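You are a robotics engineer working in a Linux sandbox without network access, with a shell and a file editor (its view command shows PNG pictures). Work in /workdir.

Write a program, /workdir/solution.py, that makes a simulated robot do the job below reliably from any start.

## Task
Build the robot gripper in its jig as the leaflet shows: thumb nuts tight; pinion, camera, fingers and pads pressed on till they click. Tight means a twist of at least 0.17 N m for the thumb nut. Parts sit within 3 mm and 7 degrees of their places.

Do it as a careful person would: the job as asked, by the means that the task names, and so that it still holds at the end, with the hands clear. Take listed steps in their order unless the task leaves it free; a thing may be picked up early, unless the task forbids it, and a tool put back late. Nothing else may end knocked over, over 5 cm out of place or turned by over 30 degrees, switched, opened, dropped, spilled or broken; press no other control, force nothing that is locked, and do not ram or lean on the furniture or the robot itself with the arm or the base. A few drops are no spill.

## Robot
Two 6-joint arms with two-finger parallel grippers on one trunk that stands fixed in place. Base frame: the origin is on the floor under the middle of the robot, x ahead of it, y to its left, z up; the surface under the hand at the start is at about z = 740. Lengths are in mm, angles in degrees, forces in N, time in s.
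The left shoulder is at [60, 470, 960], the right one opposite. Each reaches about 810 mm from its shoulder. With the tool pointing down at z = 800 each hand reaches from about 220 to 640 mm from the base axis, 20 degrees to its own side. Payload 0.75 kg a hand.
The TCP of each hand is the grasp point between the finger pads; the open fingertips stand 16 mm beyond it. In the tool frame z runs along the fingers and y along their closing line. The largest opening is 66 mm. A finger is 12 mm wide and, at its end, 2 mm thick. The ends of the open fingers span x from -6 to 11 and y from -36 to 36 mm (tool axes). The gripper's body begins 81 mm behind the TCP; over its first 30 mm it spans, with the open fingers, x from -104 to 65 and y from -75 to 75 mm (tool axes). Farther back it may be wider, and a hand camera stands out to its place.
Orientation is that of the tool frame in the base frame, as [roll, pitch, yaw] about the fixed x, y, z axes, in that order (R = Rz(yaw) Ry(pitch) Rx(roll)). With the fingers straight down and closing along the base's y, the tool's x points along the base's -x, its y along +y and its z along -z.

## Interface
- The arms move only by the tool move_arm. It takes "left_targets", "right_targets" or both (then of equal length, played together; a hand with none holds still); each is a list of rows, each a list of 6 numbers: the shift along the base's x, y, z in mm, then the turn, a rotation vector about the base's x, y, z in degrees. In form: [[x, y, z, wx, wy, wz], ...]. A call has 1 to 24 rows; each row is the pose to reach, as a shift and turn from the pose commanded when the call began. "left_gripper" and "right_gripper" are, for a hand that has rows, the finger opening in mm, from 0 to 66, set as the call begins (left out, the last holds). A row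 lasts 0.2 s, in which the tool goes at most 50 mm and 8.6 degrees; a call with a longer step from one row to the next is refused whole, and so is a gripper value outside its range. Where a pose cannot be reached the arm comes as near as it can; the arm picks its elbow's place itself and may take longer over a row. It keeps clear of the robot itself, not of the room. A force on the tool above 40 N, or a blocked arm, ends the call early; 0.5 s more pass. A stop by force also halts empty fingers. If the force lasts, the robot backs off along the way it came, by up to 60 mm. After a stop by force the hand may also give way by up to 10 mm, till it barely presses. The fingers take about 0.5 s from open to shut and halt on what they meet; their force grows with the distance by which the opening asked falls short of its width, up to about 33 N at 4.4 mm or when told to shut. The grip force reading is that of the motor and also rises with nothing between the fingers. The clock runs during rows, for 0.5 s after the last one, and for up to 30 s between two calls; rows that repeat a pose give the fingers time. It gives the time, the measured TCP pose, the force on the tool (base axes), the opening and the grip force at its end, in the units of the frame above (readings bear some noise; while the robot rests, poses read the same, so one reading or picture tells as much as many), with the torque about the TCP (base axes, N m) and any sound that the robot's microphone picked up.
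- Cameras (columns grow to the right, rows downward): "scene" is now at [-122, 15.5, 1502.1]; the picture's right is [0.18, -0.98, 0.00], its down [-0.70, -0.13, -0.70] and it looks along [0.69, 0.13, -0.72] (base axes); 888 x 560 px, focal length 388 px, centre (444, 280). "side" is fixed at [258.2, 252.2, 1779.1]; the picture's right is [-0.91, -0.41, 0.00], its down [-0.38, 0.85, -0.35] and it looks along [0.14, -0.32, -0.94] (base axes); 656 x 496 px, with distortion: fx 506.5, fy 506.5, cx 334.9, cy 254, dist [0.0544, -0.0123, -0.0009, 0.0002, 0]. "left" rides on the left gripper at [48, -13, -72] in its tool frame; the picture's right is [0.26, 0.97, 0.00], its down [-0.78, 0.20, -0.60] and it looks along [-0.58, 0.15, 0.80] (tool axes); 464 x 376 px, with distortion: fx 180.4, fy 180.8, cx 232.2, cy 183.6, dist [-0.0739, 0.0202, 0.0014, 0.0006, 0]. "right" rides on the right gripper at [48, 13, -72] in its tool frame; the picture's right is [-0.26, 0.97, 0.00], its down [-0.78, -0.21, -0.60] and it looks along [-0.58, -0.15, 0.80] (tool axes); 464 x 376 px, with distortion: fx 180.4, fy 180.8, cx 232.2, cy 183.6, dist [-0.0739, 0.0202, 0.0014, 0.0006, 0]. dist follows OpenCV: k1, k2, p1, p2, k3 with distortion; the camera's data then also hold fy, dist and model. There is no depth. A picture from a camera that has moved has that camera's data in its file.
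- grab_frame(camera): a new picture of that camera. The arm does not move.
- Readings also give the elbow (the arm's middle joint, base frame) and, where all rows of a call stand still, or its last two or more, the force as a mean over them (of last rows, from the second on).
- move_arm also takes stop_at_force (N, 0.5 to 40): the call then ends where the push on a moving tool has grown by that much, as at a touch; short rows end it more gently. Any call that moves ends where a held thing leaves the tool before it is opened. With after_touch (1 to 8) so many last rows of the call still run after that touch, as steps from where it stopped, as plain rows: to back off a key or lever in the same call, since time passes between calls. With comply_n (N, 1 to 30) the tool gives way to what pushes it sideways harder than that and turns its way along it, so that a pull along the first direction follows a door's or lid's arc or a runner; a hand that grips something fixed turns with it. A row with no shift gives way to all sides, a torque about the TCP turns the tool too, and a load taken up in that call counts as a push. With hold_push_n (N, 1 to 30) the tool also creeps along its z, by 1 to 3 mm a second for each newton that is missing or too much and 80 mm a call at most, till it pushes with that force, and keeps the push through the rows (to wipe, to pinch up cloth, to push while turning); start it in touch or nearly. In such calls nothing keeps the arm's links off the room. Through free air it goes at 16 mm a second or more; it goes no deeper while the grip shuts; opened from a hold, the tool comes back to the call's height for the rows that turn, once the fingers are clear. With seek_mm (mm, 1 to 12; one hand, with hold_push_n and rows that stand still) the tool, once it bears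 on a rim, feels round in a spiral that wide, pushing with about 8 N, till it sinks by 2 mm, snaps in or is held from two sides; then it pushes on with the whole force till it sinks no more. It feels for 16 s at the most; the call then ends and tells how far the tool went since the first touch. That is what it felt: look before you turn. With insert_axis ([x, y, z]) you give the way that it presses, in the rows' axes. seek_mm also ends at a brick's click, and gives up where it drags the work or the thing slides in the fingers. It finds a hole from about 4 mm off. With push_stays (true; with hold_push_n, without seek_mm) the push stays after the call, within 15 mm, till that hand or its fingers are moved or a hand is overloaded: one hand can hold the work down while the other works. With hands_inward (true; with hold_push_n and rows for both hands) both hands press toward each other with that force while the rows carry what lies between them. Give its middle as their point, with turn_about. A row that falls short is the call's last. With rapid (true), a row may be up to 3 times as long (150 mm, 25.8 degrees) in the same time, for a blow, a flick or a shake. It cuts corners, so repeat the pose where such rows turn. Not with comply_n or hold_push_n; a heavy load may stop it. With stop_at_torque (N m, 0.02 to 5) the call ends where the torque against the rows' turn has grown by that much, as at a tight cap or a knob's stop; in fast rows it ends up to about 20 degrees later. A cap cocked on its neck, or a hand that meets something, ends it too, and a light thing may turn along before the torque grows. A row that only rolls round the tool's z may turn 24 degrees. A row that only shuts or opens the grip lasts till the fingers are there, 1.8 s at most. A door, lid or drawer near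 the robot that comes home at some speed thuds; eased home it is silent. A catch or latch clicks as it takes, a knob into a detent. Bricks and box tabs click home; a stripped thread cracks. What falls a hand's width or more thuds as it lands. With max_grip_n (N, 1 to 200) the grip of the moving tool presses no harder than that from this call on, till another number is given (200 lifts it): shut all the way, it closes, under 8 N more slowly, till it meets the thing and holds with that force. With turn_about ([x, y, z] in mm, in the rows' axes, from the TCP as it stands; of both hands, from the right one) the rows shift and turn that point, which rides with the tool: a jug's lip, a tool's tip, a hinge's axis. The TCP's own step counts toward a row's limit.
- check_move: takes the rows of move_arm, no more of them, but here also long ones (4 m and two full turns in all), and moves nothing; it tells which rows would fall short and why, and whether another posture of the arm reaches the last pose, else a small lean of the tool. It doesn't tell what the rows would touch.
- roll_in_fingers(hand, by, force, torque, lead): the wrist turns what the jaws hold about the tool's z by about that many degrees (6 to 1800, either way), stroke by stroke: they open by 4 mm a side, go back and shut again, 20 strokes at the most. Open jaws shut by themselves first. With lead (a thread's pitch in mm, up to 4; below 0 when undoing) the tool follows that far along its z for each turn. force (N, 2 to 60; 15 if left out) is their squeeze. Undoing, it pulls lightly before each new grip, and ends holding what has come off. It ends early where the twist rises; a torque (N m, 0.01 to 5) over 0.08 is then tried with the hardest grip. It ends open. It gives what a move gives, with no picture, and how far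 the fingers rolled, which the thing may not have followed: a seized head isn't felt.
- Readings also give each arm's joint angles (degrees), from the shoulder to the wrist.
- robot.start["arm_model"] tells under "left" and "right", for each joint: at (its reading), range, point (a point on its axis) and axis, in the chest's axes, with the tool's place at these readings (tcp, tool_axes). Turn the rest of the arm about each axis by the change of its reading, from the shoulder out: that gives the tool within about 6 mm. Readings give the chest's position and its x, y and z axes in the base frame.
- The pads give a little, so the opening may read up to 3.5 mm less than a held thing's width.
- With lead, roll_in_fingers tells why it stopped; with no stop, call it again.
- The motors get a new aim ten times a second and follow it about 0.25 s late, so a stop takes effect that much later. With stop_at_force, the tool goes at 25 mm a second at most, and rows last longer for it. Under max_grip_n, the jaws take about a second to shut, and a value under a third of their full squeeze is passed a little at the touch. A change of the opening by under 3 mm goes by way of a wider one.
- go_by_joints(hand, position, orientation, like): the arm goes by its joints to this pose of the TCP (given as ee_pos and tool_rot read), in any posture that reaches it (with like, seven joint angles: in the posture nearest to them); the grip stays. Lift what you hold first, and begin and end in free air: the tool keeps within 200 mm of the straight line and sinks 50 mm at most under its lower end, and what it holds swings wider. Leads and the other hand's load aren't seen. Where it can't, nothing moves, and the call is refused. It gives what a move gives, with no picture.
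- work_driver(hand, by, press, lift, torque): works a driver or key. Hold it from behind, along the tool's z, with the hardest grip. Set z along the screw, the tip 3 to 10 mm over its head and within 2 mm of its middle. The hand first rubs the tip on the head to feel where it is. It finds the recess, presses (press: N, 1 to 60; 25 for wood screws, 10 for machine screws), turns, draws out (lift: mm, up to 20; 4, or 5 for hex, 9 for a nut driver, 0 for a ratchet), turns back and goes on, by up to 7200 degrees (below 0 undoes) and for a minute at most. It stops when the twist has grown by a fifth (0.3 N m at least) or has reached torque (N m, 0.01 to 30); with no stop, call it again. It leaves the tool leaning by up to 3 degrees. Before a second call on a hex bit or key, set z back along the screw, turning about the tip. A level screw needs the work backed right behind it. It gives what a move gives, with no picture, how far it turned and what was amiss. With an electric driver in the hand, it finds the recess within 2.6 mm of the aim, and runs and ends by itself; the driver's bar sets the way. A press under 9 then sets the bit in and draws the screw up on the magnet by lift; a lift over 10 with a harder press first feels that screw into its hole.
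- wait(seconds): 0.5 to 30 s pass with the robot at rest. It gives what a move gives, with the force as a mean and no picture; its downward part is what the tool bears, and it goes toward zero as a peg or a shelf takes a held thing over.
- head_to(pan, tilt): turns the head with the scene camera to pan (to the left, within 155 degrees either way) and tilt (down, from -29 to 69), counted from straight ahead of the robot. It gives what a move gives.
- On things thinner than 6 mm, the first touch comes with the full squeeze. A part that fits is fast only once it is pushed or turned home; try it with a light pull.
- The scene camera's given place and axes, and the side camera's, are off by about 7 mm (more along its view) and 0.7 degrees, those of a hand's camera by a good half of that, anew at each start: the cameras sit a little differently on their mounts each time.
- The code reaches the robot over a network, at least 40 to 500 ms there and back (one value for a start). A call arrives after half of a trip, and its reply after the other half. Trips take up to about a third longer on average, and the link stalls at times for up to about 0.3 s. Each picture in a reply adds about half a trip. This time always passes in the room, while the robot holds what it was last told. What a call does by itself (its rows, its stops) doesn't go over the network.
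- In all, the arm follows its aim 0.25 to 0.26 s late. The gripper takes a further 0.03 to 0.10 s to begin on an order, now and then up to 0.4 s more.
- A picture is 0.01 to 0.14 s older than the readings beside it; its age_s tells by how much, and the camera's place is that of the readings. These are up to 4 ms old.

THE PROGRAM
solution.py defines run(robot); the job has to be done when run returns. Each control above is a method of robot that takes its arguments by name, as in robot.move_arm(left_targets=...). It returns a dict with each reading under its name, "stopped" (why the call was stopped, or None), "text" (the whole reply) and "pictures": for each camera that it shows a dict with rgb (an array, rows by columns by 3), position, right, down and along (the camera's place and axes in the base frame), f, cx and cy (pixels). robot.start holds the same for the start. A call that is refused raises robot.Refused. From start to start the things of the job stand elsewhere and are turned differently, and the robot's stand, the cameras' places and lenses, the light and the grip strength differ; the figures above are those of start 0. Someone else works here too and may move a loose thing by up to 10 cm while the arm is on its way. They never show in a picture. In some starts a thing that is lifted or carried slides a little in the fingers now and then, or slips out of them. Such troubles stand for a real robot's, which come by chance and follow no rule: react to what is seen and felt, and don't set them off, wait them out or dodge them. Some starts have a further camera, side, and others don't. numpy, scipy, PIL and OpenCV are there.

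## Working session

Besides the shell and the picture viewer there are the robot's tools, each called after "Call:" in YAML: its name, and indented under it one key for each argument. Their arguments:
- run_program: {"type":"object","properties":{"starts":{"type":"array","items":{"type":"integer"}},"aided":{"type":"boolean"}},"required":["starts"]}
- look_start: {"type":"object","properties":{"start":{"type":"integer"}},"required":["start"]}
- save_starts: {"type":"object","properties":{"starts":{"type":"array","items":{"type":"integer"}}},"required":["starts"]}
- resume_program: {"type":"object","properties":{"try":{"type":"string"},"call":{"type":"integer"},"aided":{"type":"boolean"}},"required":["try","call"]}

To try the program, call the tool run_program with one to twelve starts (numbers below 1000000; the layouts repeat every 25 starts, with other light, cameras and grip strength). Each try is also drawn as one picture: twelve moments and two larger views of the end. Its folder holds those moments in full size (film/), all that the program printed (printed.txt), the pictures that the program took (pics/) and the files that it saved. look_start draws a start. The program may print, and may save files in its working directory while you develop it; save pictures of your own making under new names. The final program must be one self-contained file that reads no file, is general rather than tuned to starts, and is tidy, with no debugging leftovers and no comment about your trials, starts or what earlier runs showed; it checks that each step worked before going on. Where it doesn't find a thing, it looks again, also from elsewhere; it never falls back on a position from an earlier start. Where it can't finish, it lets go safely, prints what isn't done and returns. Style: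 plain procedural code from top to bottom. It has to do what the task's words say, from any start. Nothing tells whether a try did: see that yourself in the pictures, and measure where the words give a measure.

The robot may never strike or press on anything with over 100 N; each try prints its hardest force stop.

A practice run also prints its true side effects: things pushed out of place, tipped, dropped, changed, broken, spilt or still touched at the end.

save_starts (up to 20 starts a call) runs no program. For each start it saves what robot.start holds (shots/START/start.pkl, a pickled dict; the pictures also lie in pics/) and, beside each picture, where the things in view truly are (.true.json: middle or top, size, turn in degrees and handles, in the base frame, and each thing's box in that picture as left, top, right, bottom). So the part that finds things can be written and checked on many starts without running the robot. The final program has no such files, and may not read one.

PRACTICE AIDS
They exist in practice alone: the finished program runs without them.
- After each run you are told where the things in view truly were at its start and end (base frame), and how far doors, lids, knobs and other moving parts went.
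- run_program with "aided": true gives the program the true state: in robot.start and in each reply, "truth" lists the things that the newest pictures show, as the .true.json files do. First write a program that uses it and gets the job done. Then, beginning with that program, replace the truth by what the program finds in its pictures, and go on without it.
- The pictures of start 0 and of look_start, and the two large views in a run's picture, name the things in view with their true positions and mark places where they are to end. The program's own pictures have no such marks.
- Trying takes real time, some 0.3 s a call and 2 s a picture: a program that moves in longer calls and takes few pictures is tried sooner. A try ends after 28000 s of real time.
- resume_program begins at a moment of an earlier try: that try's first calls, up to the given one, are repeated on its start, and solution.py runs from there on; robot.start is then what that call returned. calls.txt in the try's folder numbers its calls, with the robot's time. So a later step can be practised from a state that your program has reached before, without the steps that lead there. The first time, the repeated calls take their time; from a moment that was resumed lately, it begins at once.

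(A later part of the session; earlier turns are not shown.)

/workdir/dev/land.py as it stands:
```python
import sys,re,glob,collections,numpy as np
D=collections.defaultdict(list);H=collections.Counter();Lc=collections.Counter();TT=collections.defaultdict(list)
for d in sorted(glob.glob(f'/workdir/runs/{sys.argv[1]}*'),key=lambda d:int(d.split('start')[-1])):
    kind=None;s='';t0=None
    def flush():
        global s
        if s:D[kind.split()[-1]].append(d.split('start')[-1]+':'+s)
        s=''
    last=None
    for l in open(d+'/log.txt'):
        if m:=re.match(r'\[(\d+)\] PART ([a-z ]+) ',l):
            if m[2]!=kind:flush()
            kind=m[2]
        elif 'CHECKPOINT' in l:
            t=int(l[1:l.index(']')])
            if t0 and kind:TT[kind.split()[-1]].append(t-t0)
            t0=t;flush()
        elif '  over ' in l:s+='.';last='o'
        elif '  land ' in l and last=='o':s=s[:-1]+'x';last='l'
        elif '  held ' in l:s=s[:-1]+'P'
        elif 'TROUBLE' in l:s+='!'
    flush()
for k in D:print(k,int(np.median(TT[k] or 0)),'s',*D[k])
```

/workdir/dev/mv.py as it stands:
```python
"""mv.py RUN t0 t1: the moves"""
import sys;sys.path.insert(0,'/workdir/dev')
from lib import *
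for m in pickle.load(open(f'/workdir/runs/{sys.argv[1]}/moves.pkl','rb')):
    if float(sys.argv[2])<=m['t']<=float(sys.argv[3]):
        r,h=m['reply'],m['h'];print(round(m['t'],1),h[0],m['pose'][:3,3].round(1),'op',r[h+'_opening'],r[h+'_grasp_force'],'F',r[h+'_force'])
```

```bash
cd /workdir && cat dev/src/i_work.py
```

```text
# ---------------------------------------------------------------- looking for parts

def look(arm, *bodies):
    view = snap(arm)
    return [track([view], body) for body in bodies]


def mean_fit(views, body):
    return np.mean([fit for fit in [observe(view, body) for view in views] if fit is not None] or 0)


def unsettle(part, scale):
    """Allows for a sudden shift of a part in the fingers, on the table or with its rack; tells whether it can make one."""
    if any(part is arm.held for arm in world.arms):
        loosen(part, scale * np.array([3, 0.3, 3, 1.5, 5, 1.5]), part.parent.T @ frame(TIP))
    elif part.parent is world.table:
        loosen(part, scale * np.array([3, 3, 0, 0, 0, 3]), frame(part.T[:3, 3]))
    elif part in world.parts and rack_under(part):
        loosen(rack_under(part), [2.5 * scale, 0, 0, 0, 0, 0])
    else:
        return False
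    return True


def track(views, body):
    """Observes a body in some pictures and gives its mean fit; where that is poor, it tries whether the body has shifted."""
    before = save_state()
    fit, best = mean_fit(views, body), save_state()
    for scale, enough in ((1.0, 0.85), (2.5, 0.7)):
        if fit < enough:
            load_state(before)
            if unsettle(body, scale) and (shifted := mean_fit(views, body)) > max(fit + 0.1, 0.45 + 0.05 * scale):
                log('  SLID', body.kind, scale, round(fit, 2), round(shifted, 2))
                fit, best = shifted, save_state()
            load_state(best)
    return fit


def survey(parts, fallen=False, whim=0.0):
    """Looks over the table with both hands."""
    views = []
    for arm in world.arms:
        park(other_arm(arm))
        for ahead, aside in ((-245, 90), (-245, 240), (-245, 390), (-115, 400), (-115, 270), (-115, 140),
                             (10, 150), (10, 280), (10, 410)):
            spot = world.jig.T[:3, 3] + [ahead, aside * arm.side, 120] + whim * RANDOM.uniform([-40, -40, 10], 50)
            poses = [frame(spot, leaning(0, lean)) for lean in (-10, 0, 10, 20, 30, 40)]
            poses = (T for T in poses if within_limits(joints_for(arm, T)) and hand_room(arm, T, 66, obstacles(arm), 20) >= 20)
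            if go_to_look(arm, next(poses, None)):
                view = snap(arm)
                observe(view, world.jig)
                views.append(keep_view(view))
    identify(views, parts, fallen)


def some_points(part, T):
    return apply(T, part.shape.probes[::len(part.shape.probes) // 24 + 1])


def close_views(part):
    """Pictures of a part's place from two sides, by a hand that can see it."""
    views = []
    for arm in sorted(world.arms, key=lambda arm: -arm.side * part.T[1, 3]):
        park(other_arm(arm))
        for elevation in (60, 42):
            T = viewpoint(arm, some_points(part, part.T), [part], [view.T[:3, 3] for view in views], elevation=elevation)
            if go_to_look(arm, T):
                views.append(keep_view(snap(arm)))
        if views:
            break
    return views


def locate(part):
    """Looks for a part where it was last known to be, and then all over the table, until it has seen it from close by."""
    for attempt in range(4):
        fallen = part.touched or attempt > 1
        if not part.known:
            log('  SURVEY')
            survey([other for other in world.parts if not other.known], fallen, 1.0)
        expected = part.T
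        if part.known:
            identify(close_views(part), [part], fallen)
        if part.known:
            log('PART', part.kind, round(part.score, 2), part.T[:3, 3], round(yaw_of(part.T)), round(tilt_of(part.T)), said(part.kind))
        if part.known and (apart(part.kind, expected, part.T)[0] < 25 or attempt == 3):
            part.at_seat = False
            return
    raise Trouble(f"the {part.kind} is nowhere to be seen")


# ---------------------------------------------------------------- taking and setting down

def lower(arm, wanted):
    """Brings the fingertips down to a pose, or onto what lies just over it, by steps that grow smaller."""
    trim, stalls = np.zeros(6), 0
    for attempt in range(20):
        step, slack = offset(arm.tool.T @ frame(TIP), wanted @ frame(TIP)), 1 + attempt / 25
        if np.linalg.norm(step[:2]) > 1.7 * slack + max(-step[2], 0) / 4 or np.linalg.norm(step[3:]) > 1.3 * slack or step[2] > 2.5:
            glide(arm, [nudged(raised(wanted, height), trim) for height in (15, 8)])
            trim, stalls = trim + offset(arm.tool.T, raised(wanted, 8)) / 3, 0
        elif step[2] < (-3.5 if stalls > 2 else -1.2 * slack):
            before = arm.tool.T
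            sink(arm, step[:3] * [1, 1, 0.5] - 0.7 * UP)
            stalls = (stalls + 1) * (before[2, 3] - arm.tool.T[2, 3] < 0.3)
        else:
            log('  lowered', attempt, step)
            return
    raise Trouble(f"the {arm.hand} hand did not get to its place")


def take(part, hop):
    """Grips a part where it is."""
    arm = hop.arm
    opening = opening_at(arm, part, part.T @ hop.hold, hop.width)[0]
    above = top_of(part.shape, part.T) - bottom_of(fingers_shape(opening), part.T @ hop.hold)
    travel(arm, raised(part.T @ hop.hold, above + 25), opening)
    fits = look(arm, part)
    for height in [above + 8] + [8] * int(above > 14):
        glide(arm, [raised(part.T @ hop.hold, height)])
        fits += look(arm, part)
        if max(fits[-2:]) < 0.45 or fits[-1] < 0.3:
            raise Trouble(f"the {part.kind} is not where it was")
    part.touched = True
    lower(arm, part.T @ hop.hold)
    grip(arm, 0)
    if abs(arm.opening - hop.width + 1.2) > 2.8:
        log('  opening', arm.opening, hop.width)
        grip(arm, opening)
        raise Trouble(f"the {part.kind} was not gripped")
    arm.held, arm.width, arm.taken_at = part, hop.width, part.T
    hang(part, arm.tool, np.array([0.6, 0.6, 0.3, 1, 1, 1]) * spin_mask(part))
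    part.local[1, 3] -= (part.local @ hop.hold)[1, 3]


def pick(part, hop):
    lies_still(part, hop.start)
    park(other_arm(hop.arm))
    take(part, hop)
    glide(hop.arm, [raised(hop.arm.tool.T, 20)])
    if look(hop.arm, part)[0] < 0.4:
        raise Trouble(f"the {part.kind} does not sit well in the hand")
    log('  in hand', offset(part.T, hop.arm.tool.T @ inverse(hop.hold)), hop.arm.opening)


def let_go(arm, spare):
    part, width = arm.held, arm.opening + 1
    relax(arm)
    hang(part, world.table, np.array([0.7, 0.7, 0.7, 1.5, 1.5, 1.5]) * spin_mask(part))
    arm.held = None
    grip(arm, width + spare)
    glide(arm, [raised(arm.tool.T, top_of(part.shape, part.T) - bottom_of(arm.tool.shape, arm.tool.T) + 15)])


def release_pose(arm, goal):
    """The tool pose that brings what it holds to a goal, or as near as the table lets the hand come."""
    T = goal @ inverse(arm.held.local)
    return raised(T, max(TABLE - bottom_of(arm.tool.shape, T), TABLE + 5 - bottom_of(arm.palm.shape, T), 0))


def put_down(arm, goal):
    part = arm.held
    travel(arm, raised(release_pose(arm, goal), 25))
    look(arm, part)
    T = release_pose(arm, goal)
    glide(arm, [raised(T, 6)])
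    sink(arm, min((T @ part.local - part.T)[2, 3] - 3, -1.2) * UP)
    let_go(arm, opening_at(arm, part, arm.tool.T, arm.width)[0] - arm.width)
    lies_still(part, part.T)
    part.at_seat = False
    if look(arm, part)[0] < 0.45:
        raise Trouble(f"the {part.kind} did not stay where it was put")
    log('  left at', offset(part.T, goal))


def resting_place(arm):
    """Where on the table a hand can set down what it holds."""
    part = arm.held
    poses = np.array([standing(*spot, TABLE, yaw) @ rests_of(part.kind)[0] for spot in free_spots(part) for yaw in range(0, 360, 15)])
    tools = poses @ inverse(part.local)
    cost = strain(arm, tools) + np.linalg.norm(poses[:, :3, 3] - part.T[:3, 3], axis=1) / 200
    for k in np.argsort(cost)[:40]:
        if cost[k] + crowding(arm, part, poses[k], tools[k], arm.width, 2) < 8:
            return poses[k]
    return arm.taken_at


# ---------------------------------------------------------------- looking at the work

def blind_sides(part):
    """An eye in line with the racks cannot tell how far they have slid."""
    return [seat_pose(part)[:3, 3] + 200 * world.housing.T[:3, 0]] * (rack_under(part) is not None)


def post_watcher(arm, part, eyes=()):
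    """Sends the other hand to where its camera sees the part and its seat from a further side."""
    watcher, poses = other_arm(arm), [over_seat(part, height) for height in (0, part.seat.mouth, part.seat.mouth + 35)]
    shunned = [limb for T in poses for limb in limbs(arm, joints_for(arm, T @ inverse(part.local)), arm.opening)[:3]]
    low = part.shape.probes[part.shape.probes[:, 2] < 13]
    sides = [apply(poses[1] @ inverse(part.local), arm.camera.local[:3, 3])] + [watcher.camera.T[:3, 3]] * (watcher in eyes)
    T = viewpoint(watcher, apply(raised(poses[1], 4), low[::len(low) // 20 + 1]), [part, arm.tool, arm.palm],
                  sides + blind_sides(part), shunned)
    return [watcher, arm] if go_to_look(watcher, T) or watcher in eyes else [arm]


def allow_play(part):
    """A built part may have shifted a little in its seat, and a rack may have slid."""
    home, angle = part.seat.local.copy(), 1 / part.shape.radius / DEG
    if part is rack_under(part):
        home[0, 3] = part.local[0, 3]
        loosen(part, [0.3, 0, 0, 0.3, 0, 0])
    play = 0.2 if part.seat.fixing else 0.4
    stray(part, home, spin_mask(part) * [play, play, 0.3, 0.15 * angle, 0.15 * angle, play * angle], 0.88)


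def follow_work(views, base, slid):
    """Finds all that has been built in some pictures; a base that rides on a rack may have slid with it."""
    built, rack = [part for part in world.parts if part.built], rack_under(base)
    stray(world.housing, frame((0, 0, 7)), [0.7, 0.7, 0.05, 0.02, 0.02, 0.4], 0.96)
    for part in built:
        allow_play(part)
    if rack:
        loosen(rack, [slid, 0.2, 0, 0.4, 0.15, 0])
    refresh()
    for view in views:
        observe(view, world.housing, company=[world.jig] + [part for part in built if not rack or rack_under(part) is not rack])
    if rack:
        track(views, base)


def watch(eyes, part, slid=1.2):
    """Pictures of a part and of what it goes on."""
    views = [snap(arm) for arm in eyes][::-1]
    follow_work(views, part.seat.base, slid)
    return views


def check_seat(part, views):
    """Notes whether the pictures show a part at its seat, and whether it is down in it or stuck above."""
    hang(part, part.seat.base, np.zeros(6))
    before, tried, play = save_state(), [], [2 * (part is rack_under(part)), 0, 0, 0, 0, 0]
    for height in np.arange(0, max(part.seat.mouth, 11) + 2, 4):
        suppose(part, part.seat.base, over_seat(part, height), spin_mask(part) * [0.8, 0.8, 1.6, 2.5, 2.5, 1.5] + play)
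        tried.append(Record(fit=mean_fit(views, part), height=height_of(part), lift=lift_of(part), T=part.T))
        load_state(before)
    free = max(tried, key=lambda guess: guess.fit * (guess.height > -2.5))
    rest = np.clip(free.height, 0, THREAD) if part.seat.fixing == "screw" else 0
    suppose(part, part.seat.base, over_seat(part, rest), spin_mask(part) * [0.6, 0.6, 0.5, 0.4, 0.4, 1.2] + play)
    fit = track(views, part)
    log('SEATED', part.kind, round(fit, 2), offset(np.eye(4), inverse(seat_pose(part)) @ part.T), 'free', round(free.fit, 2), offset(np.eye(4), inverse(seat_pose(part)) @ free.T), round(rack_error(part), 1), said(part.kind))
    part.located = max(fit, free.fit) > (0.52 if part.seated else 0.62)
    part.seated = part.located and (fit > free.fit - 0.05 or free.lift < rest + 3.6)
    if not part.seated:
        load_state(before)
        lies_still(part, free.T if part.located else part.T)


def inspect(part):
    """Looks at a part's seat with both hands, and from other sides if the part does not show."""
    sides, seated, part.known = blind_sides(part), part.seated, True
    for _ in range(2):
        eyes, part.seated = [], seated
        for arm in RANDOM.permutation(world.arms):
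            T = viewpoint(arm, some_points(part, over_seat(part, 6)), [part], sides,
                          [Record(shape=part.shape, T=over_seat(part, part.seat.mouth), halo=-50.0)], RANDOM.uniform(30, 45))
            if go_to_look(arm, T):
                eyes, sides = eyes + [arm], sides + [arm.camera.T[:3, 3]]
        check_seat(part, watch(eyes, part))
        if part.located:
            break


# ---------------------------------------------------------------- fitting a part

def radial(arm, step):
    return np.r_[about(2, -arm.q[0]) @ step[:3], step[3:]]


def hover(arm, part, eyes, rim, aside):
    """Steps down to just over a rim and gives the step that is left."""
    loosen(part, [0.3, 0.1, 0.3, 0.3, 1.2, 0.3], arm.tool.T @ frame(TIP))
    way = height_of(part) - rim + 1
    for stair in range(7):
        step = offset(part.T, nudged(over_seat(part, rim), aside))
        if stair and (step[2] > -3.5 or way < 0):
            break
        down = max(-step[2] / 2, 1.2)
        sink(arm, np.r_[step[:2], -down])
        way -= down
        if stair == 0:
            track(watch(eyes, part, 0.2), part)
    log('  over', stair, radial(arm, -step + aside), round(rim, 1), 'doubt', doubt(part, part.seat.base)[:3])
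    return step


def land(arm, part, rim, step):
    """Sets a part down and tells whether it passed the rim. Pressed on a rim, it slides away from the shoulder."""
    for down in (max(-step[2], 0), 1.25):
        sink(arm, np.r_[step[:2], -down], 5)
        step = offset(part.T, over_seat(part, rim))
        log('  land', radial(arm, -step))
        if step[2] > 2.5 or step[:3] @ about(2, arm.q[0])[:, 0] < -0.9:
            break
    return step[2] > 2.5


def bear_down(arm, point, depth, force):
    """Lowers the tool by some depth and then presses with a force."""
    way = np.clip((joints_near(arm, raised(arm.tool.T, -3), arm.q) - arm.q) / 0.04, -1, 1)
    aim = aim_for(arm, joints_near(arm, raised(arm.tool.T, -depth), arm.q), way)
    drive(arm, [aim, aim + push_offset(arm, point, force)][int(depth == 0):], rest=2, pace=0.12)


def clicked():
    return "snap" in world.heard or "click" in world.heard


def look_after_push(arm, part, eyes):
    """Sees how a part lies after a push that may have shifted it in the fingers."""
    loosen(part, [0.7, 0.4, 0.7, 1, 1.5, 1], arm.tool.T @ frame(TIP))
    track(watch(eyes, part), part)


def slide_down(arm, part, short):
    """Lowers a part along its guide, step by step, until it is at a height or is held up."""
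    for _ in range(12):
        step, height = offset(part.T, over_seat(part, short)), height_of(part)
        if step[2] > -0.4 or np.linalg.norm(step[:2]) > 3:
            break
        down = min(1.5 - step[2], 6)
        sink(arm, np.r_[step[:2], -down])
        log('  down', radial(arm, -offset(part.T, over_seat(part, short))))
        if height - height_of(part) < down / 2:
            break


def press_home(arm, part, eyes, short):
    """Pushes a part down its guide to a height, or until it clicks; tells whether it got there."""
    snaps = part.seat.fixing == "click"
    slide_down(arm, part, short)
    for force in (0.5, 2) + (4, 6.5, 9, 12) * snaps:
        log('  before', force, radial(arm, -offset(part.T, seat_pose(part))), short, world.reply[arm.hand + '_force'])
        left = height_of(part) - short
        if (clicked() if snaps else left < 1.2) or force > 3 and left > 6:
            break
        bear_down(arm, part.T[:3, 3], np.clip(left, 0, 4) * (force < 3), force)
    relax(arm)
    look_after_push(arm, part, eyes)
    log('  held', round(lift_of(part) - short, 1), radial(arm, -offset(part.T, seat_pose(part))))
    return clicked() if snaps else lift_of(part) < np.clip(part.seat.mouth - 2.5, 3, short + 3)


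def ease_home(arm, part, eyes, short):
    """Takes a part that has passed the rim home. Where it catches on the way, it is lifted a little and levelled."""
    if part.kind in PLATES:
        look_after_push(arm, part, eyes)
        log('  plate', round(lift_of(part) - part.seat.mouth, 1), radial(arm, -offset(part.T, seat_pose(part))))
        if lift_of(part) > part.seat.mouth - 0.5:
            return False
    for attempt in range(4):
        if press_home(arm, part, eyes, short):
            return True
        lift, aside = lift_of(part), np.r_[attempt * RANDOM.uniform(-0.5, 0.5, 2), 0, 0, 0, 0]
        if lift > part.seat.mouth - 7 or attempt == 3:
            return False
        glide(arm, [nudged(over_seat(part, lift + up), aside) @ inverse(part.local) for up in (5, 2.5)])


def engage(arm, part, eyes):
    """Brings a part into its seat. Where it comes to rest on a rim, it is lifted and aimed a little differently."""
    rim, trim, misses, fresh = part.seat.mouth, np.zeros(6), 0, 0
    for attempt in range(20):
        short, room = shortfall(arm, part, seat_pose(part) @ inverse(part.local), arm.width)
        if misses > 7 or room < -4 or not within_limits(joints_for(arm, over_seat(part, rim + 11) @ inverse(part.local))):
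            break
        if fresh == 0:
            glide(arm, [over_seat(part, rim + 15) @ inverse(part.local)])
            track(watch(eyes, part), part)
            eyes, fresh = post_watcher(arm, part, eyes), 4
            track(watch(eyes[:1], part, 0.2), part)
        shy = [-0.6 * (part is not rack_under(part)), 0] + min(misses, 3) * RANDOM.uniform([-0.35, -0.3], [0.2, 0.3])
        aside = np.r_[about(2, arm.q[0])[:, :2] @ shy, 0, 0, 0]
        glide(arm, [nudged(over_seat(part, rim + height), aside + trim) @ inverse(part.local) for height in (19, 11)])
        trim += offset(part.T, nudged(over_seat(part, rim + 11), aside)) / (attempt + 3)
        step, slack, fresh = hover(arm, part, eyes, rim, aside), 1 + (attempt - misses) / 20, fresh - 1
        if (step[2] < -4.5 or np.linalg.norm(step[:2]) + abs(step[5]) * DEG * part.shape.radius > 1.4 * slack
                or np.linalg.norm(step[3:]) > max(1.5, 40 / part.shape.radius) * slack):
            continue
        if land(arm, part, rim, step) and ease_home(arm, part, eyes, short):
            return eyes
        misses, fresh = misses + 1, 0
    raise Trouble(f"the {part.kind} did not find its place")


def slide_home(arm, part, beyond):
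    """Slides a held part with its rack along the housing, to a little beyond its place if it is known to spring back."""
    for _ in range(10):
        error = rack_error(part) + beyond
        if abs(error) < 0.7:
            break
        log('  slide', round(error, 2))
        shift = np.copysign(np.clip(abs(error), 1.2, 2.5), error) * world.housing.T[:3, 0]
        drive(arm, [aim_at(arm, nudged(chain(arm.hand, arm.aim)[0], np.r_[shift, 0, 0, 0]), arm.aim)], rest=1)


def leave_seated(arm, part, eyes, beyond=0.0):
    slide_home(arm, part, beyond)
    let_go(arm, 7)
    check_seat(part, watch(eyes, part))
    if not part.seated:
        raise Trouble(f"the {part.kind} is not in its seat")


def fit(arm, part):
    travel(arm, over_seat(part, max(part.seat.mouth, 11) + 28) @ inverse(part.local))
    world.heard, part.at_seat = "", True
    eyes = engage(arm, part, post_watcher(arm, part))
    part.seated = True
    leave_seated(arm, part, eyes)


def centre_rack(part):
    """Takes hold of a seated part again and slides it, for as long as its rack is off its place."""
    beyond = 0.0
    for attempt in range(6):
        if abs(rack_error(part)) < (1.1 if part.kind.endswith("pad") else 1.6) + 0.2 * attempt:
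            return
        beyond += np.clip(rack_error(part), -2, 2) * (0.7 if attempt else 0.25)
        hop = plan_hop(part, attempt // 3)
        hop.hold = inverse(part.T) @ hop.start @ hop.hold
        park(other_arm(hop.arm))
        take(part, hop)
        eyes = post_watcher(hop.arm, part)
        track(watch(eyes, part), part)
        leave_seated(hop.arm, part, eyes, beyond)
    raise Trouble(f"the {part.kind} is off its place along the housing")


# ---------------------------------------------------------------- screwing

def widest_stroke(part):
    """The arm that can turn a nut farthest in one go, and its tool poses about the nut, in clockwise order."""
    strokes, axis = [], frame(seat_pose(part)[:3, 3])
    for lean, arm in itertools.product(range(20, 50, 5), world.arms):
        poses, heading = [], heading_to(arm, axis[:3, 3])
        for swing in np.arange(75, -76, -7.5):
            R = leaning(heading + swing, lean)
            T = frame(17 * UP - R @ [2, 0, 7], R)
            q = joints_for(arm, raised(axis, THREAD) @ T)
            easy = within_limits(q) and q[1] < 63 and q[2] > 38 and q[4] > 20
            poses = poses + [T] if easy and hand_room(arm, axis @ T, 38, things_around(part), 3) >= 3 else []
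            strokes.append((len(poses) - lean / 9, arm, poses))
    arm, poses = max(strokes, key=lambda stroke: stroke[0])[1:]
    if len(poses) < 4:
        raise Trouble("there is no room to turn the thumb nut")
    return arm, poses


def twists(arm, stations, count):
    """Takes the hand through a stroke; gives the twist at its last stations in N m, by how far the wrist lags."""
    readings = []
    for leg in np.split(np.array(stations), range(max(len(stations) - count, 0) + 1, len(stations))):
        go(arm, leg)
        lag = leg[-1] - arm.q
        readings.append((lag[5] + lag[3] * np.cos(arm.q[4] * DEG)) * STIFFNESS[5] / -arm.tool.T[2, 2])
    log('  twist', len(stations), 'op', arm.opening, world.reply[arm.hand + "_grasp_force"], 'lag', np.round(100 * np.array(readings)).astype(int).tolist())
    return readings


def nut_height(arm, part):
    """How far a nut still is above its seat."""
    views = watch([arm], part)
    suppose(part, part.seat.base, over_seat(part, np.clip(height_of(part), 0, THREAD)), [0.2, 0.2, 1.5, 1, 1, 0])
    seen = mean_fit(views, part)
    log('  nut', round(seen, 2), offset(seat_pose(part), part.T)[:5], said('nut'))
    if seen < 0.5:
        raise Trouble("the thumb nut is not on its stud")
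    return height_of(part)


def tighten(part):
    """Runs a nut down stroke by stroke. The jaws squeeze so hard that they slip on it only past the twist asked for."""
    arm, stroke = widest_stroke(part)
    park(other_arm(arm))
    travel(arm, raised(frame(part.T[:3, 3]) @ stroke[0], 30), 38)
    height = nut_height(arm, part)
    lower(arm, frame(part.T[:3, 3]) @ stroke[0])
    idle, peaks = twists(arm, [joints_for(arm, frame(part.T[:3, 3]) @ T) for T in stroke[1:]], 4), []
    for count in range(650 // len(stroke)):
        axis = frame(over_seat(part, np.clip(height, 0, THREAD))[:3, 3])
        go(arm, [joints_for(arm, axis @ T) for T in stroke[-2::-1]], rest=1)
        if count % 2 == 0:
            height = nut_height(arm, part)
        grip(arm, 0, 28)
        if abs(arm.opening - 23) > 2.5:
            grip(arm, 38)
            raise Trouble("the thumb nut was not gripped")
        stations = [joints_for(arm, raised(axis, -2.5 if height > 5 else -0.7) @ T) for T in stroke[1:]]
        readings = twists(arm, stations, 4 if height < 3.2 or peaks else 1)
        drive(arm, [aim_for(arm, arm.q, 0)], 38, rest=2, max_grip_n=200)
        peaks.append(max(readings) - np.median(idle))
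        if peaks[-1] < (0.13 if height < 3.2 else 0.2):
            idle, peaks = idle + readings, []
        if len(peaks) > 7 or len(peaks) > 2 and np.mean(peaks[-3:]) > 0.19:
            break
    glide(arm, [raised(arm.tool.T, 30)])
    if nut_height(arm, part) > 2.7 or len(peaks) < 3 or max(peaks) < 0.17:
        raise Trouble("the thumb nut did not get tight")
```

```bash
cd /workdir && cat dev/src/j_main.py; cat dev/exp_build.py
```

```text
# ---------------------------------------------------------------- getting ready

def find_near(view, bodies, guesses, sigma, least):
    """Looks for a body, and for those that hang on it, near some poses in turn; tells whether it found them."""
    before = save_state()
    for T in guesses:
        suppose(bodies[0], None, T, sigma)
        if np.mean([mean_fit([view], body) for body in bodies]) > least:
            return True
        load_state(before)
    return False


def wooden_spots(view):
    """The three places where most of a jig's area is of a much warmer colour than the table."""
    spots = np.mgrid[250:800:5, -500:500:5, TABLE:TABLE + 1].T[0]
    warmth = sample(tints(view)[0].sum(2), project(view, spots)[0])
    wood = cv2.blur(1.0 * (warmth > np.median(warmth) + 0.36), (23, 47), borderType=cv2.BORDER_CONSTANT)
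    for _ in range(3):
        spot = spots.reshape(-1, 3)[wood.argmax()]
        wood[np.linalg.norm(spots - spot, axis=2) < 20] = 0
        yield spot


def find_jig():
    """Finds the jig, and the leaflet that stands behind it, with the head camera."""
    for pan in (0, -20, 20, 10, -10, 0):
        view, before = snap_scene(), save_state()
        guesses = [standing(*spot, -90) for spot in wooden_spots(view)]
        if find_near(view, [world.jig, world.housing], guesses, [15, 15, 0.3, 0.02, 0.02, 6], 0.7):
            guesses = [frame(world.jig.T[:3, 3] + [185, aside, 0]) for aside in (0, 60, -60, 120, -120, 180, -180)]
            if find_near(view, [world.leaflet], guesses, [20, 45, 0.3, 0.1, 0.5, 5], 0.87):
                return
        load_state(before)
        take_reply(world.robot.head_to(pan=pan, tilt=48))
    raise Trouble("the jig and its leaflet are nowhere to be seen")


def snap_scene():
    view = make_view(world.robot.grab_frame(camera="scene")["pictures"]["scene"])
    view.camera = world.eye
    world.head.local = view.T
    refresh()
    view.T = world.eye.T
    return view


def wake_up(robot):
    world.robot, world.reply, world.heard = robot, robot.start, ""
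    world.bodies, world.arms, world.cov = [], [], np.zeros((0, 0))
    for hand in SHOULDERS:
        add_arm(hand)
    world.head = add_body("head", None, np.eye(4), np.zeros(6))
    world.eye = add_body("camera", world.head, np.eye(4), [6, 6, 10, 0.6, 0.6, 0.6])
    world.table = add_body("table", None, np.eye(4), np.zeros(6))
    world.jig = add_body("jig", None, frame(PIVOT), np.zeros(6))
    world.housing = add_body("housing", world.jig, frame((0, 0, 7)), [0.2, 0.2, 0.05, 0.02, 0.02, 0.1])
    world.jig.built = world.housing.built = True
    world.leaflet = add_body("leaflet", None, np.eye(4), np.zeros(6))
    world.trunk = Record(shape=make_shape([box("robot", -200, 182, -560, 560, 740, 837)], spacing=100), T=np.eye(4), halo=0.0)
    world.parts = []
    for kind, base, place, mouth, drop, fixing in STEPS:
        part = add_body(kind, world.table, frame(PIVOT), np.zeros(6))
        base = next(body for body in world.bodies if body.kind == base)
        part.seat = Record(base=base, local=standing(*place), mouth=mouth, drop=drop, fixing=fixing)
        part.known = part.touched = part.at_seat = part.seated = False
        world.parts.append(part)


def calibrate(arm):
    """Learns the arm's errors by looking at the jig from many sides."""
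    centre = world.jig.T[:3, 3]
    heading = heading_to(arm, centre)
    for swing, lean, roll, back, height in ((0, 25, 0, 70, 150), (-45, 45, 0, 50, 140), (0, 40, 90, 20, 150),
                                            (30, 45, 170, 10, 150), (45, 45, 0, 50, 140), (0, 15, 0, 130, 130)):
        T = frame(centre + about(2, heading + swing / 2) @ [-back, 0, height], leaning(heading + swing, lean, roll))
        if within_limits(joints_for(arm, T)):
            go(arm, [joints_for(arm, T)], 66, rest=3)
            view = snap(arm)
            observe(view, world.housing)
            observe(view, world.jig)
    arm.camera.tint = table_tint(view)
    park(arm)


def get_ready():
    for arm in world.arms:
        look(arm, arm.tool)
        go(arm, [joints_for(arm, parking(arm))], 30, 3)
        look(arm, arm.tool)
    find_jig()
    for arm in world.arms:
        calibrate(arm)
    survey(world.parts)


# ---------------------------------------------------------------- the job

PATIENCE = 9000


def feel_down(arm):
    """Lowers what a hand holds until it rests on something."""
    for _ in range(40):
        before = arm.tool.T
        glide(arm, [raised(before, -8)])
        if before[2, 3] - arm.tool.T[2, 3] < 3:
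            break


def on_its_guide(part):
    sunk = lift_of(part) < part.seat.mouth - 4 and np.linalg.norm(offset(part.T, seat_pose(part))[:2]) < 5
    return part.at_seat and (sunk or part.seat.fixing == "click" and clicked())


def free_hands():
    """Sets down what a hand holds, unless its seat has taken it, and takes both hands up and away."""
    for attempt, arm in itertools.product(range(5), sorted(world.arms, key=lambda arm: arm.held is not None)):
        with contextlib.suppress(Trouble, world.robot.Refused):
            part = arm.held
            if part and (part.seated or on_its_guide(part) or attempt == 4):
                let_go(arm, 7)
            elif part and attempt < 3:
                put_down(arm, resting_place(arm) if attempt < 2 else arm.taken_at)
            elif part:
                feel_down(arm)
                let_go(arm, 7)
            park(arm)


def make_room(part):
    """Sets aside the loose part that is nearest to this one."""
    near = [other for other in world.parts if other is not part and other.known and not other.built and not other.at_seat]
    for other in sorted(near, key=lambda other: distance(other.T, part.T))[:3]:
        with contextlib.suppress(NoGrip):
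            if distance(other.T, part.T) < 110 + other.shape.radius:
                locate(other)
                hop = plan_hop(other, 0.0, part)
                pick(other, hop)
                return put_down(hop.arm, hop.goal)


def bring(part, whim):
    """Takes a part to its seat, with new grips on the way where they are needed."""
    for _ in range(7):
        try:
            hop = plan_hop(part, whim)
        except NoGrip:
            make_room(part)
            raise
        log(' hop', hop.arm.hand, hop.width, 'lean', round(np.arccos(-hop.hold[2, 2]) / DEG), hop.last, joints_for(hop.arm, hop.start @ hop.hold).round(), joints_for(hop.arm, hop.goal @ hop.hold).round())
        pick(part, hop)
        if hop.last:
            return fit(hop.arm, part)
        put_down(hop.arm, hop.goal)
    raise Trouble(f"the {part.kind} does not come to lie well")


def build_in(part):
    """Does one part's step; after a mishap it looks again and goes on from what it finds."""
    for mishaps in itertools.count():
        part.built = part.located = False
        try:
            if part.at_seat:
                inspect(part)
            if not part.located:
                locate(part)
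            if not part.seated or part.seat.fixing == "click" and not clicked():
                part.seated = False
                bring(part, 0.8 * min(mishaps, 5))
            if part.seat.fixing == "screw":
                tighten(part)
            centre_rack(part)
            part.built = True
            return
        except (Trouble, world.robot.Refused) as trouble:
            log('TROUBLE', trouble)
            free_hands()
            if mishaps > 10 or world.reply["time_s"] > PATIENCE:
                raise


def order_of_work():
    """The leaflet's order, with a second look at the racks before they are covered and at the pads in the end."""
    cover = [part.kind for part in world.parts].index("cover")
    racks = [part for part in world.parts if part is rack_under(part)]
    return world.parts[:cover] + racks + world.parts[cover:] + world.parts[-2:]


def run(robot):
    wake_up(robot)
    try:
        get_ready()
        for part in order_of_work():
            log.step(part)
            build_in(part)
        print("The gripper is built.")
    except (Trouble, robot.Refused) as trouble:
        print(f"Stopped: {trouble}. Not done:", ", ".join(part.kind for part in world.parts if not part.built))
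    free_hands()


import sys
sys.path.insert(0,'/workdir/dev')
from harness import *
@guarded
def run(robot):
    lib.run(Counted(robot))
```

```bash
cd /workdir && dev/lg 033_start54 880 960 | cut -c1-220; python dev/mv.py 033_start54 920 946 | cut -c1-260; python dev/land.py 033 | tail -30
```

```text
[900] over 2 [-0.4 -0.06 3.08 -0.07 0.02 -0.22] 4.8
[902] land [ 0.6 0.76 -3.86 0.07 -0.09 0.11]
[903] down [ 0.9 0.37 -0.54 0.06 -0.2 0.15]
[903] before 0.5 [ 0.9 0.37 -0.54 0.06 -0.2 0.15] 0.0 [3.2, 5.5, 7.5]
[904] held -0.0 [ 0.1 -0.63 -0.32 0.28 0.17 0.13]
[908] SEATED orange rack 0.9 [ 1.24 0.42 0.1 -0.13 -0.1 0.29] free 0.91 [ 1.27 0.36 0.31 -0.45 -0.22 0.32] -1.0 [(562, -76, 813, -90)]
[908] CHECKPOINT 7 call 566
[926] PART spacer 0.8 [ 424.79 -404.72 739.9 ] -1 0 [(639, -367, 746, -85), (422, -405, 746, -58)]
[926] hop right 16 lean 36 True [ -6. 26. 135. 94. 30. 30.] [ 50. 59. 48. -27. 44. -141.]
[939] lowered 3 [ 0.7 -0.41 -0.83 0.12 -0.23 -0.13]
[939] SOUND stopped in row 4 (right hand): the force on the tool passed its limit at 40 N (the readings are from after the stop); the commanded pose is now the measured one
[941] SHORT [ -5.5 25.81 134.85 92.72 29.81 31.13] [ -5.75 26.09 134. 93. 29.98 30.69] [ -5.76 25.57 134.78 92.86 30.19 30.59]
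[943] SOUND stopped in row 6 (right hand): the held thing left the tool; the commanded pose is now the measured one
[945] TROUBLE the spacer slipped out
920.4 r [ 430.4 -398.7  799. ] op 66.0 0.0 F [1.5, 0.3, 3.3]
925.8 r [ 415.3 -403.6  799.2] op 66.0 0.1 F [8.8, -0.2, -3.7]
933.9 r [ 411.4 -406.7  790.6] op 27.8 0.0 F [-6.8, 0.7, 5.0]
935.6 r [ 412.4 -405.7  774.5] op 27.8 0.0 F [-5.2, -0.5, 5.6]
937.2 r [ 412.4 -405.4  766. ] op 27.8 0.0 F [-5.8, -0.5, 4.4]
938.4 r [ 413.4 -405.   760.7] op 27.8 0.0 F [-6.0, -0.2, 4.4]
939.4 r [ 413.4 -404.8  759.1] op 27.8 0.1 F [-6.7, 0.6, 4.4]
941.2 r [ 415.2 -405.   761.5] op 13.2 32.8 F [-3.0, -1.8, 5.9]
943.4 r [ 415.4 -405.1  761.7] op 13.2 32.9 F [-1.0, 0.7, 7.3]
battery 143 s 51:.x.P 52:....P 54:P 55:....P 59:P 64:.P 65:..P 67:..P 68:P 70:!..P 73:.P 75:.P
controller 106 s 51:P 52:.P 54:xP 55:P 59:P 64:P 65:.P 67:.P 68:..P 70:...P 73:.P 75:..P
servo 103 s 51:P 52:.P 54:.P 55:.P 59:.P 64:P 65:..P 67:P 68:.....P 70:..P 73:x..P 75:P
deck 124 s 51:...P 52:...P 54:P 55:...P 59:P 64:P 65:..P 67:.P 68:P 70:P 73:......P 75:.P
pinion 84 s 51:P 52:.P 54:P 55:.P 59:P 64:...P 65:.P 67:P 68:.P 70:P 73:.P 75:P
rack 116 s 51:P 51:.xxP 52:P 52:P 54:.......P 54:P 55:P 55:.....P 59:.P 59:P 64:.P 64:.P 65:P 65:..x..x.x.x.P 67:.P 67:P 68:P 68:.P 70:P 70:..xx.x.P...x.x..xP 73:.P 73:.P 75:..P 75:P
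spacer 101 s 51:P 51:P 52:P 52:.P 54:!..P 54:P 55:.P 55:P 59:x.x.P 59:P 64:P 64:.P 65:..P 65:.x.PP 67:P 67:P 68:P 68:P 70:P 70:Px...P 73:.P 73:P 75:P 75:P
roller 74 s 51:.x.xx.P 51:...xx.xx.P 52:.x.P 52:P 54:!xxxx.xxP 54:!P 55:..xP 55:xx!....P 59:.x...x.x..x.x.x.xx!xxP 59:.xxP 64:P 64:P 65:..x...P 65:.P 67:x.x.P 67:!..P 68:.P 68:P 70:P 70:..xP 73:P 73:.P 75:..xxxx.x....xxx!.xxP 75:!x...P
cover 130 s 51:..P 52:!!..P 54:!xP 55:...P 59:..P 64:...P 65:P 67:x..P 68:..P 70:.x.xP 73:..P 75:!P
camera 78 s 51:P 52:P 54:P 55:P 59:P 64:xP 65:!...P 67:P 68:P 70:P 73:P 75:P
nut 477 s 51:P 51:..P 52:P 52:.P 54:P 54:.P 55:P 55:P 59:.P 59:P 64:!P 64:P 65:P 65:....P 67:!!P 67:P 68:.P 68:P 70:.P 70:..P 73:P 73:P 75:P 75:P
finger 119 s 51:P 51:..P 52:.P 52:P 54:.P 54:P 55:P 55:.P 59:P 59:..P 64:P 64:...xP 65:P 65:.....xx.P 67:P 67:P 68:P 68:P 70:! 70:P 70:...........P 73:P 73:...P 75:...P 75:P
pad 95 s 51:.P 51:P 52:P 52:.P 54:P 54:P 55:.P 55:.P 59:.P 59:..P 64:P 64:x.x.P 65:P 65:..P 67:P 67:P 68:P 68:xP 70:P 70:..P 73:P 73:P 75:P 75:P
```

```bash
cd /workdir && grep -l "Traceback" runs/*/log.txt runs/*/printed.txt 2>/dev/null | tr '\n' ' '; echo; for f in $(grep -l Traceback runs/0[23]*/log.txt runs/0[23]*/printed.txt 2>/dev/null); do echo $f; grep -A30 Traceback $f | grep -E "Error|error|Trouble" | head -2; done; cat dev/harness.py; cat dev/e; ls dev; du -sh runs
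```

```text
runs/020_start2/log.txt runs/022_start2/log.txt runs/023_start2/log.txt runs/024_start2/log.txt runs/026_start2/log.txt runs/028_start0/log.txt runs/028_start13/log.txt runs/028_start18/log.txt runs/028_start2/log.txt runs/028_start4/log.txt runs/028_start5/log.txt runs/028_start9/log.txt runs/029_start11/log.txt runs/029_start21/log.txt runs/031_start8/log.txt runs/006_start1/printed.txt runs/006_start15/printed.txt runs/006_start3/printed.txt runs/006_start7/printed.txt runs/007_start0/printed.txt runs/008_start0/printed.txt runs/008_start1/printed.txt runs/008_start21/printed.txt runs/008_start3/printed.txt runs/008_start5/printed.txt runs/008_start7/printed.txt runs/026_start2/printed.txt runs/028_start0/printed.txt runs/028_start13/printed.txt runs/028_start18/printed.txt runs/028_start4/printed.txt runs/028_start5/printed.txt 
runs/020_start2/log.txt
    raise Trouble(f"the {arm.hand} arm was stopped on its way")
lib.Trouble: the left arm was stopped on its way
runs/022_start2/log.txt
AttributeError: 'Record' object has no attribute 'bias'
runs/023_start2/log.txt
TypeError: slice indices must be integers or None or have an __index__ method
runs/024_start2/log.txt
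    raise Trouble(f"the {arm.hand} arm was stopped on its way")
lib.Trouble: the left arm was stopped on its way
runs/026_start2/log.txt
    raise Trouble(f"the {part.kind} did not find its place")
lib.Trouble: the pinion did not find its place
runs/028_start0/log.txt
    raise Trouble(f"the {part.kind} did not find its place")
lib.Trouble: the blue finger did not find its place
runs/028_start13/log.txt
    raise Trouble(f"no grip brings the {part.kind} to its place")
lib.Trouble: no grip brings the roller to its place
runs/028_start18/log.txt
    raise Trouble(f"the {part.kind} is nowhere to be seen")
lib.Trouble: the thumb nut is nowhere to be seen
runs/028_start2/log.txt
    raise Trouble(f"the {arm.hand} arm was stopped on its way")
lib.Trouble: the left arm was stopped on its way
runs/028_start4/log.txt
    raise Trouble(f"the {part.kind} is nowhere to be seen")
lib.Trouble: the deck is nowhere to be seen
runs/028_start5/log.txt
    raise Trouble(f"the {part.kind} is nowhere to be seen")
lib.Trouble: the cover is nowhere to be seen
runs/028_start9/log.txt
    raise Trouble(f"the {part.kind} slipped out")
lib.Trouble: the cover slipped out
runs/029_start11/log.txt
    if world.reply['time_s']>CAP[0] or os.path.exists('STOP'):raise RuntimeError('time cap')
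RuntimeError: time cap
runs/029_start21/log.txt
    if world.reply['time_s']>CAP[0] or os.path.exists('STOP'):raise RuntimeError('time cap')
RuntimeError: time cap
runs/031_start8/log.txt
runs/026_start2/printed.txt
    raise Trouble(f"the {part.kind} did not find its place")
lib.Trouble: the pinion did not find its place
runs/028_start0/printed.txt
    raise Trouble(f"the {part.kind} did not find its place")
lib.Trouble: the blue finger did not find its place
runs/028_start13/printed.txt
    raise Trouble(f"no grip brings the {part.kind} to its place")
lib.Trouble: no grip brings the roller to its place
runs/028_start18/printed.txt
    raise Trouble(f"the {part.kind} is nowhere to be seen")
lib.Trouble: the thumb nut is nowhere to be seen
runs/028_start4/printed.txt
    raise Trouble(f"the {part.kind} is nowhere to be seen")
lib.Trouble: the deck is nowhere to be seen
runs/028_start5/printed.txt
    raise Trouble(f"the {part.kind} is nowhere to be seen")
lib.Trouble: the cover is nowhere to be seen
"""development wrapper: logs calls, saves pictures with the state of the filter"""
import sys,time,traceback
sys.path.insert(0,'/workdir/dev')
import lib
from lib import *
cv2.setNumThreads(1)
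LF=open('log.txt','w');PF=open('pics.pks','wb');OF=open('obs.pks','wb');MOVES=[];NP=[0]
def log(*a): print(f"[{world.reply['time_s']:.0f}]",*a,file=LF,flush=True)
lib.log=log
_snap,_drive,_observe=lib.snap,lib.drive,lib.observe
TAG=[''];CAP=[4700]
def scene_state(): return [(b.kind,b.T.copy(),b.parent.opening if b.kind=='hand' else None) for b in solid_bodies()]
def snap(arm):
    v=_snap(arm)
    pickle.dump(dict(jpg=cv2.imencode('.jpg',v.rgb[...,::-1],[cv2.IMWRITE_JPEG_QUALITY,98,cv2.IMWRITE_JPEG_SAMPLING_FACTOR,cv2.IMWRITE_JPEG_SAMPLING_FACTOR_444])[1],f=v.f,c=v.c,dist=v.dist,T=v.T,tool=arm.tool.T,op=arm.opening,cam=arm.hand,tag=TAG[0],n=NP[0],t=world.reply['time_s'],bodies=scene_state()),PF);PF.flush()
    v.n=NP[0];NP[0]+=1;return v
def drive(arm,aims,*a,**k):
    q0,a0=arm.q,arm.aim;r=_drive(arm,aims,*a,**k);MOVES.append(dict(h=arm.hand,q0=q0,a0=a0,aim=arm.aim,q=arm.q,tag=TAG[0],t=world.reply['time_s'],pose=read_pose(arm.hand),args=(a,k),reply={x:y for x,y in world.reply.items() if x not in('pictures','truth')}))
    if not r:log('SHORT',q0,aims[-1],arm.q)
    return r
def observe(view,body,*a,**k):
    T=inverse(view.camera.T)@body.T;f=_observe(view,body,*a,**k)
    if f is not None and k.get('keep',True):
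        pickle.dump((getattr(view,'n',-1),body.kind,inverse(view.camera.T)@body.T,f),OF);OF.flush()
        B=view.camera.T@T;log('   obs',getattr(view,'n','-'),getattr(view.camera.parent.parent,'hand','s')[0],body.kind,round(f,2),offset(B,body.T))
    return f
lib.snap,lib.drive,lib.observe=snap,drive,observe
def guarded(f):
    def run(robot):
        try:f(robot)
        except Exception:print(traceback.format_exc()[-600:]);log(traceback.format_exc())
        finally:pickle.dump(MOVES,open('moves.pkl','wb'));log('cpu',round(time.process_time()))
    return run
class Counted:
    def __init__(s,robot,n=0):s.r=robot;s.n=n;s.start=robot.start;s.Refused=robot.Refused
    def __getattr__(s,k):
        def f(**a):
            if world.reply['time_s']>CAP[0] or os.path.exists('STOP'):raise RuntimeError('time cap')
            s.n+=1;r=getattr(s.r,k)(**a)
            if k!='grab_frame':
                for l in r['text'].split('\n'):
                    if any(w in l.lower() for w in('sound','heard','click','thud','crack','micro','slip','left the','reach','stopped')):log('SOUND',l[:300])
            if 'truth' in r:world.truth=r['truth']
            return r
        return f
def checkpoint(name):
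    d={k:v for k,v in vars(world).items() if k!='robot'};d['reply']={k:v for k,v in d['reply'].items() if k!='pictures'}
    sh={b:b.shape for b in world.bodies}
    for b in sh:b.shape=None
    pickle.dump((world.robot.n,d),open(f'cp_{name}.pkl','wb'));log('CHECKPOINT',name,'call',world.robot.n)
    for b in sh:b.shape=sh[b]
def restore(robot,path):
    n,d=pickle.load(open(glob.glob('/workdir/runs/'+path)[0],'rb'));vars(world).update(d);world.robot=Counted(robot,n)
    for b in world.bodies:b.shape=shape_of(b.kind) if b.kind in MODELS else None
    for p,(kind,base,place,mouth,drop,fixing) in zip(world.parts,STEPS):
        if not p.built:vars(p.seat).update(local=standing(*place),mouth=mouth,drop=drop,fixing=fixing)
    for a in world.arms:a.aim_lost=True
    take_reply(dict(d['reply'],text=''))
def said(name):
    return [(*t['centre'],t.get('yaw')) for t in getattr(world,'truth',[]) if name in t['name'] and not (name=='cover' and 'spacer' in t['name'])]
lib.said=said

def step(part):
    k=world.parts.index(part);checkpoint(f"{k}b" if part.built else k);TAG[0]=part.kind
log.step=step
#!/bin/bash
# e <<EOF : run an edit script
cd /workdir/dev; (echo "import sys;sys.path.insert(0,'.');from ed import *"; cat) | python -
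__pycache__
all
base0.py
base1.py
build.py
cam.py
e
ed.py
exp_build.py
exp_resume.py
exp_survey.py
final.py
fit_arm.py
fit_finger.py
fit_jig.py
fitm.py
fitp.py
harness.py
hist.py
jigposes.pkl
kin0.py
land.py
layouts.pkl
leaflet.png
lg
lib.py
mont.py
mounts.pkl
mv.py
nuts.py
parts.py
replay.py
replay2.py
rpsum.py
show
src
src_028
src_029
src_031
src_032
src_033
survey_exp.py
t_all.py
t_bias.py
t_dry.py
t_find.py
t_flip.py
t_jig.py
t_leaf.py
t_meet.py
t_plan.py
t_rad.py
t_sink.py
t_stroke.py
t_way.py
v.py
world0.pkl
world13.pkl
world18.pkl
world2.pkl
world5.pkl
world9.pkl
11G	runs
```

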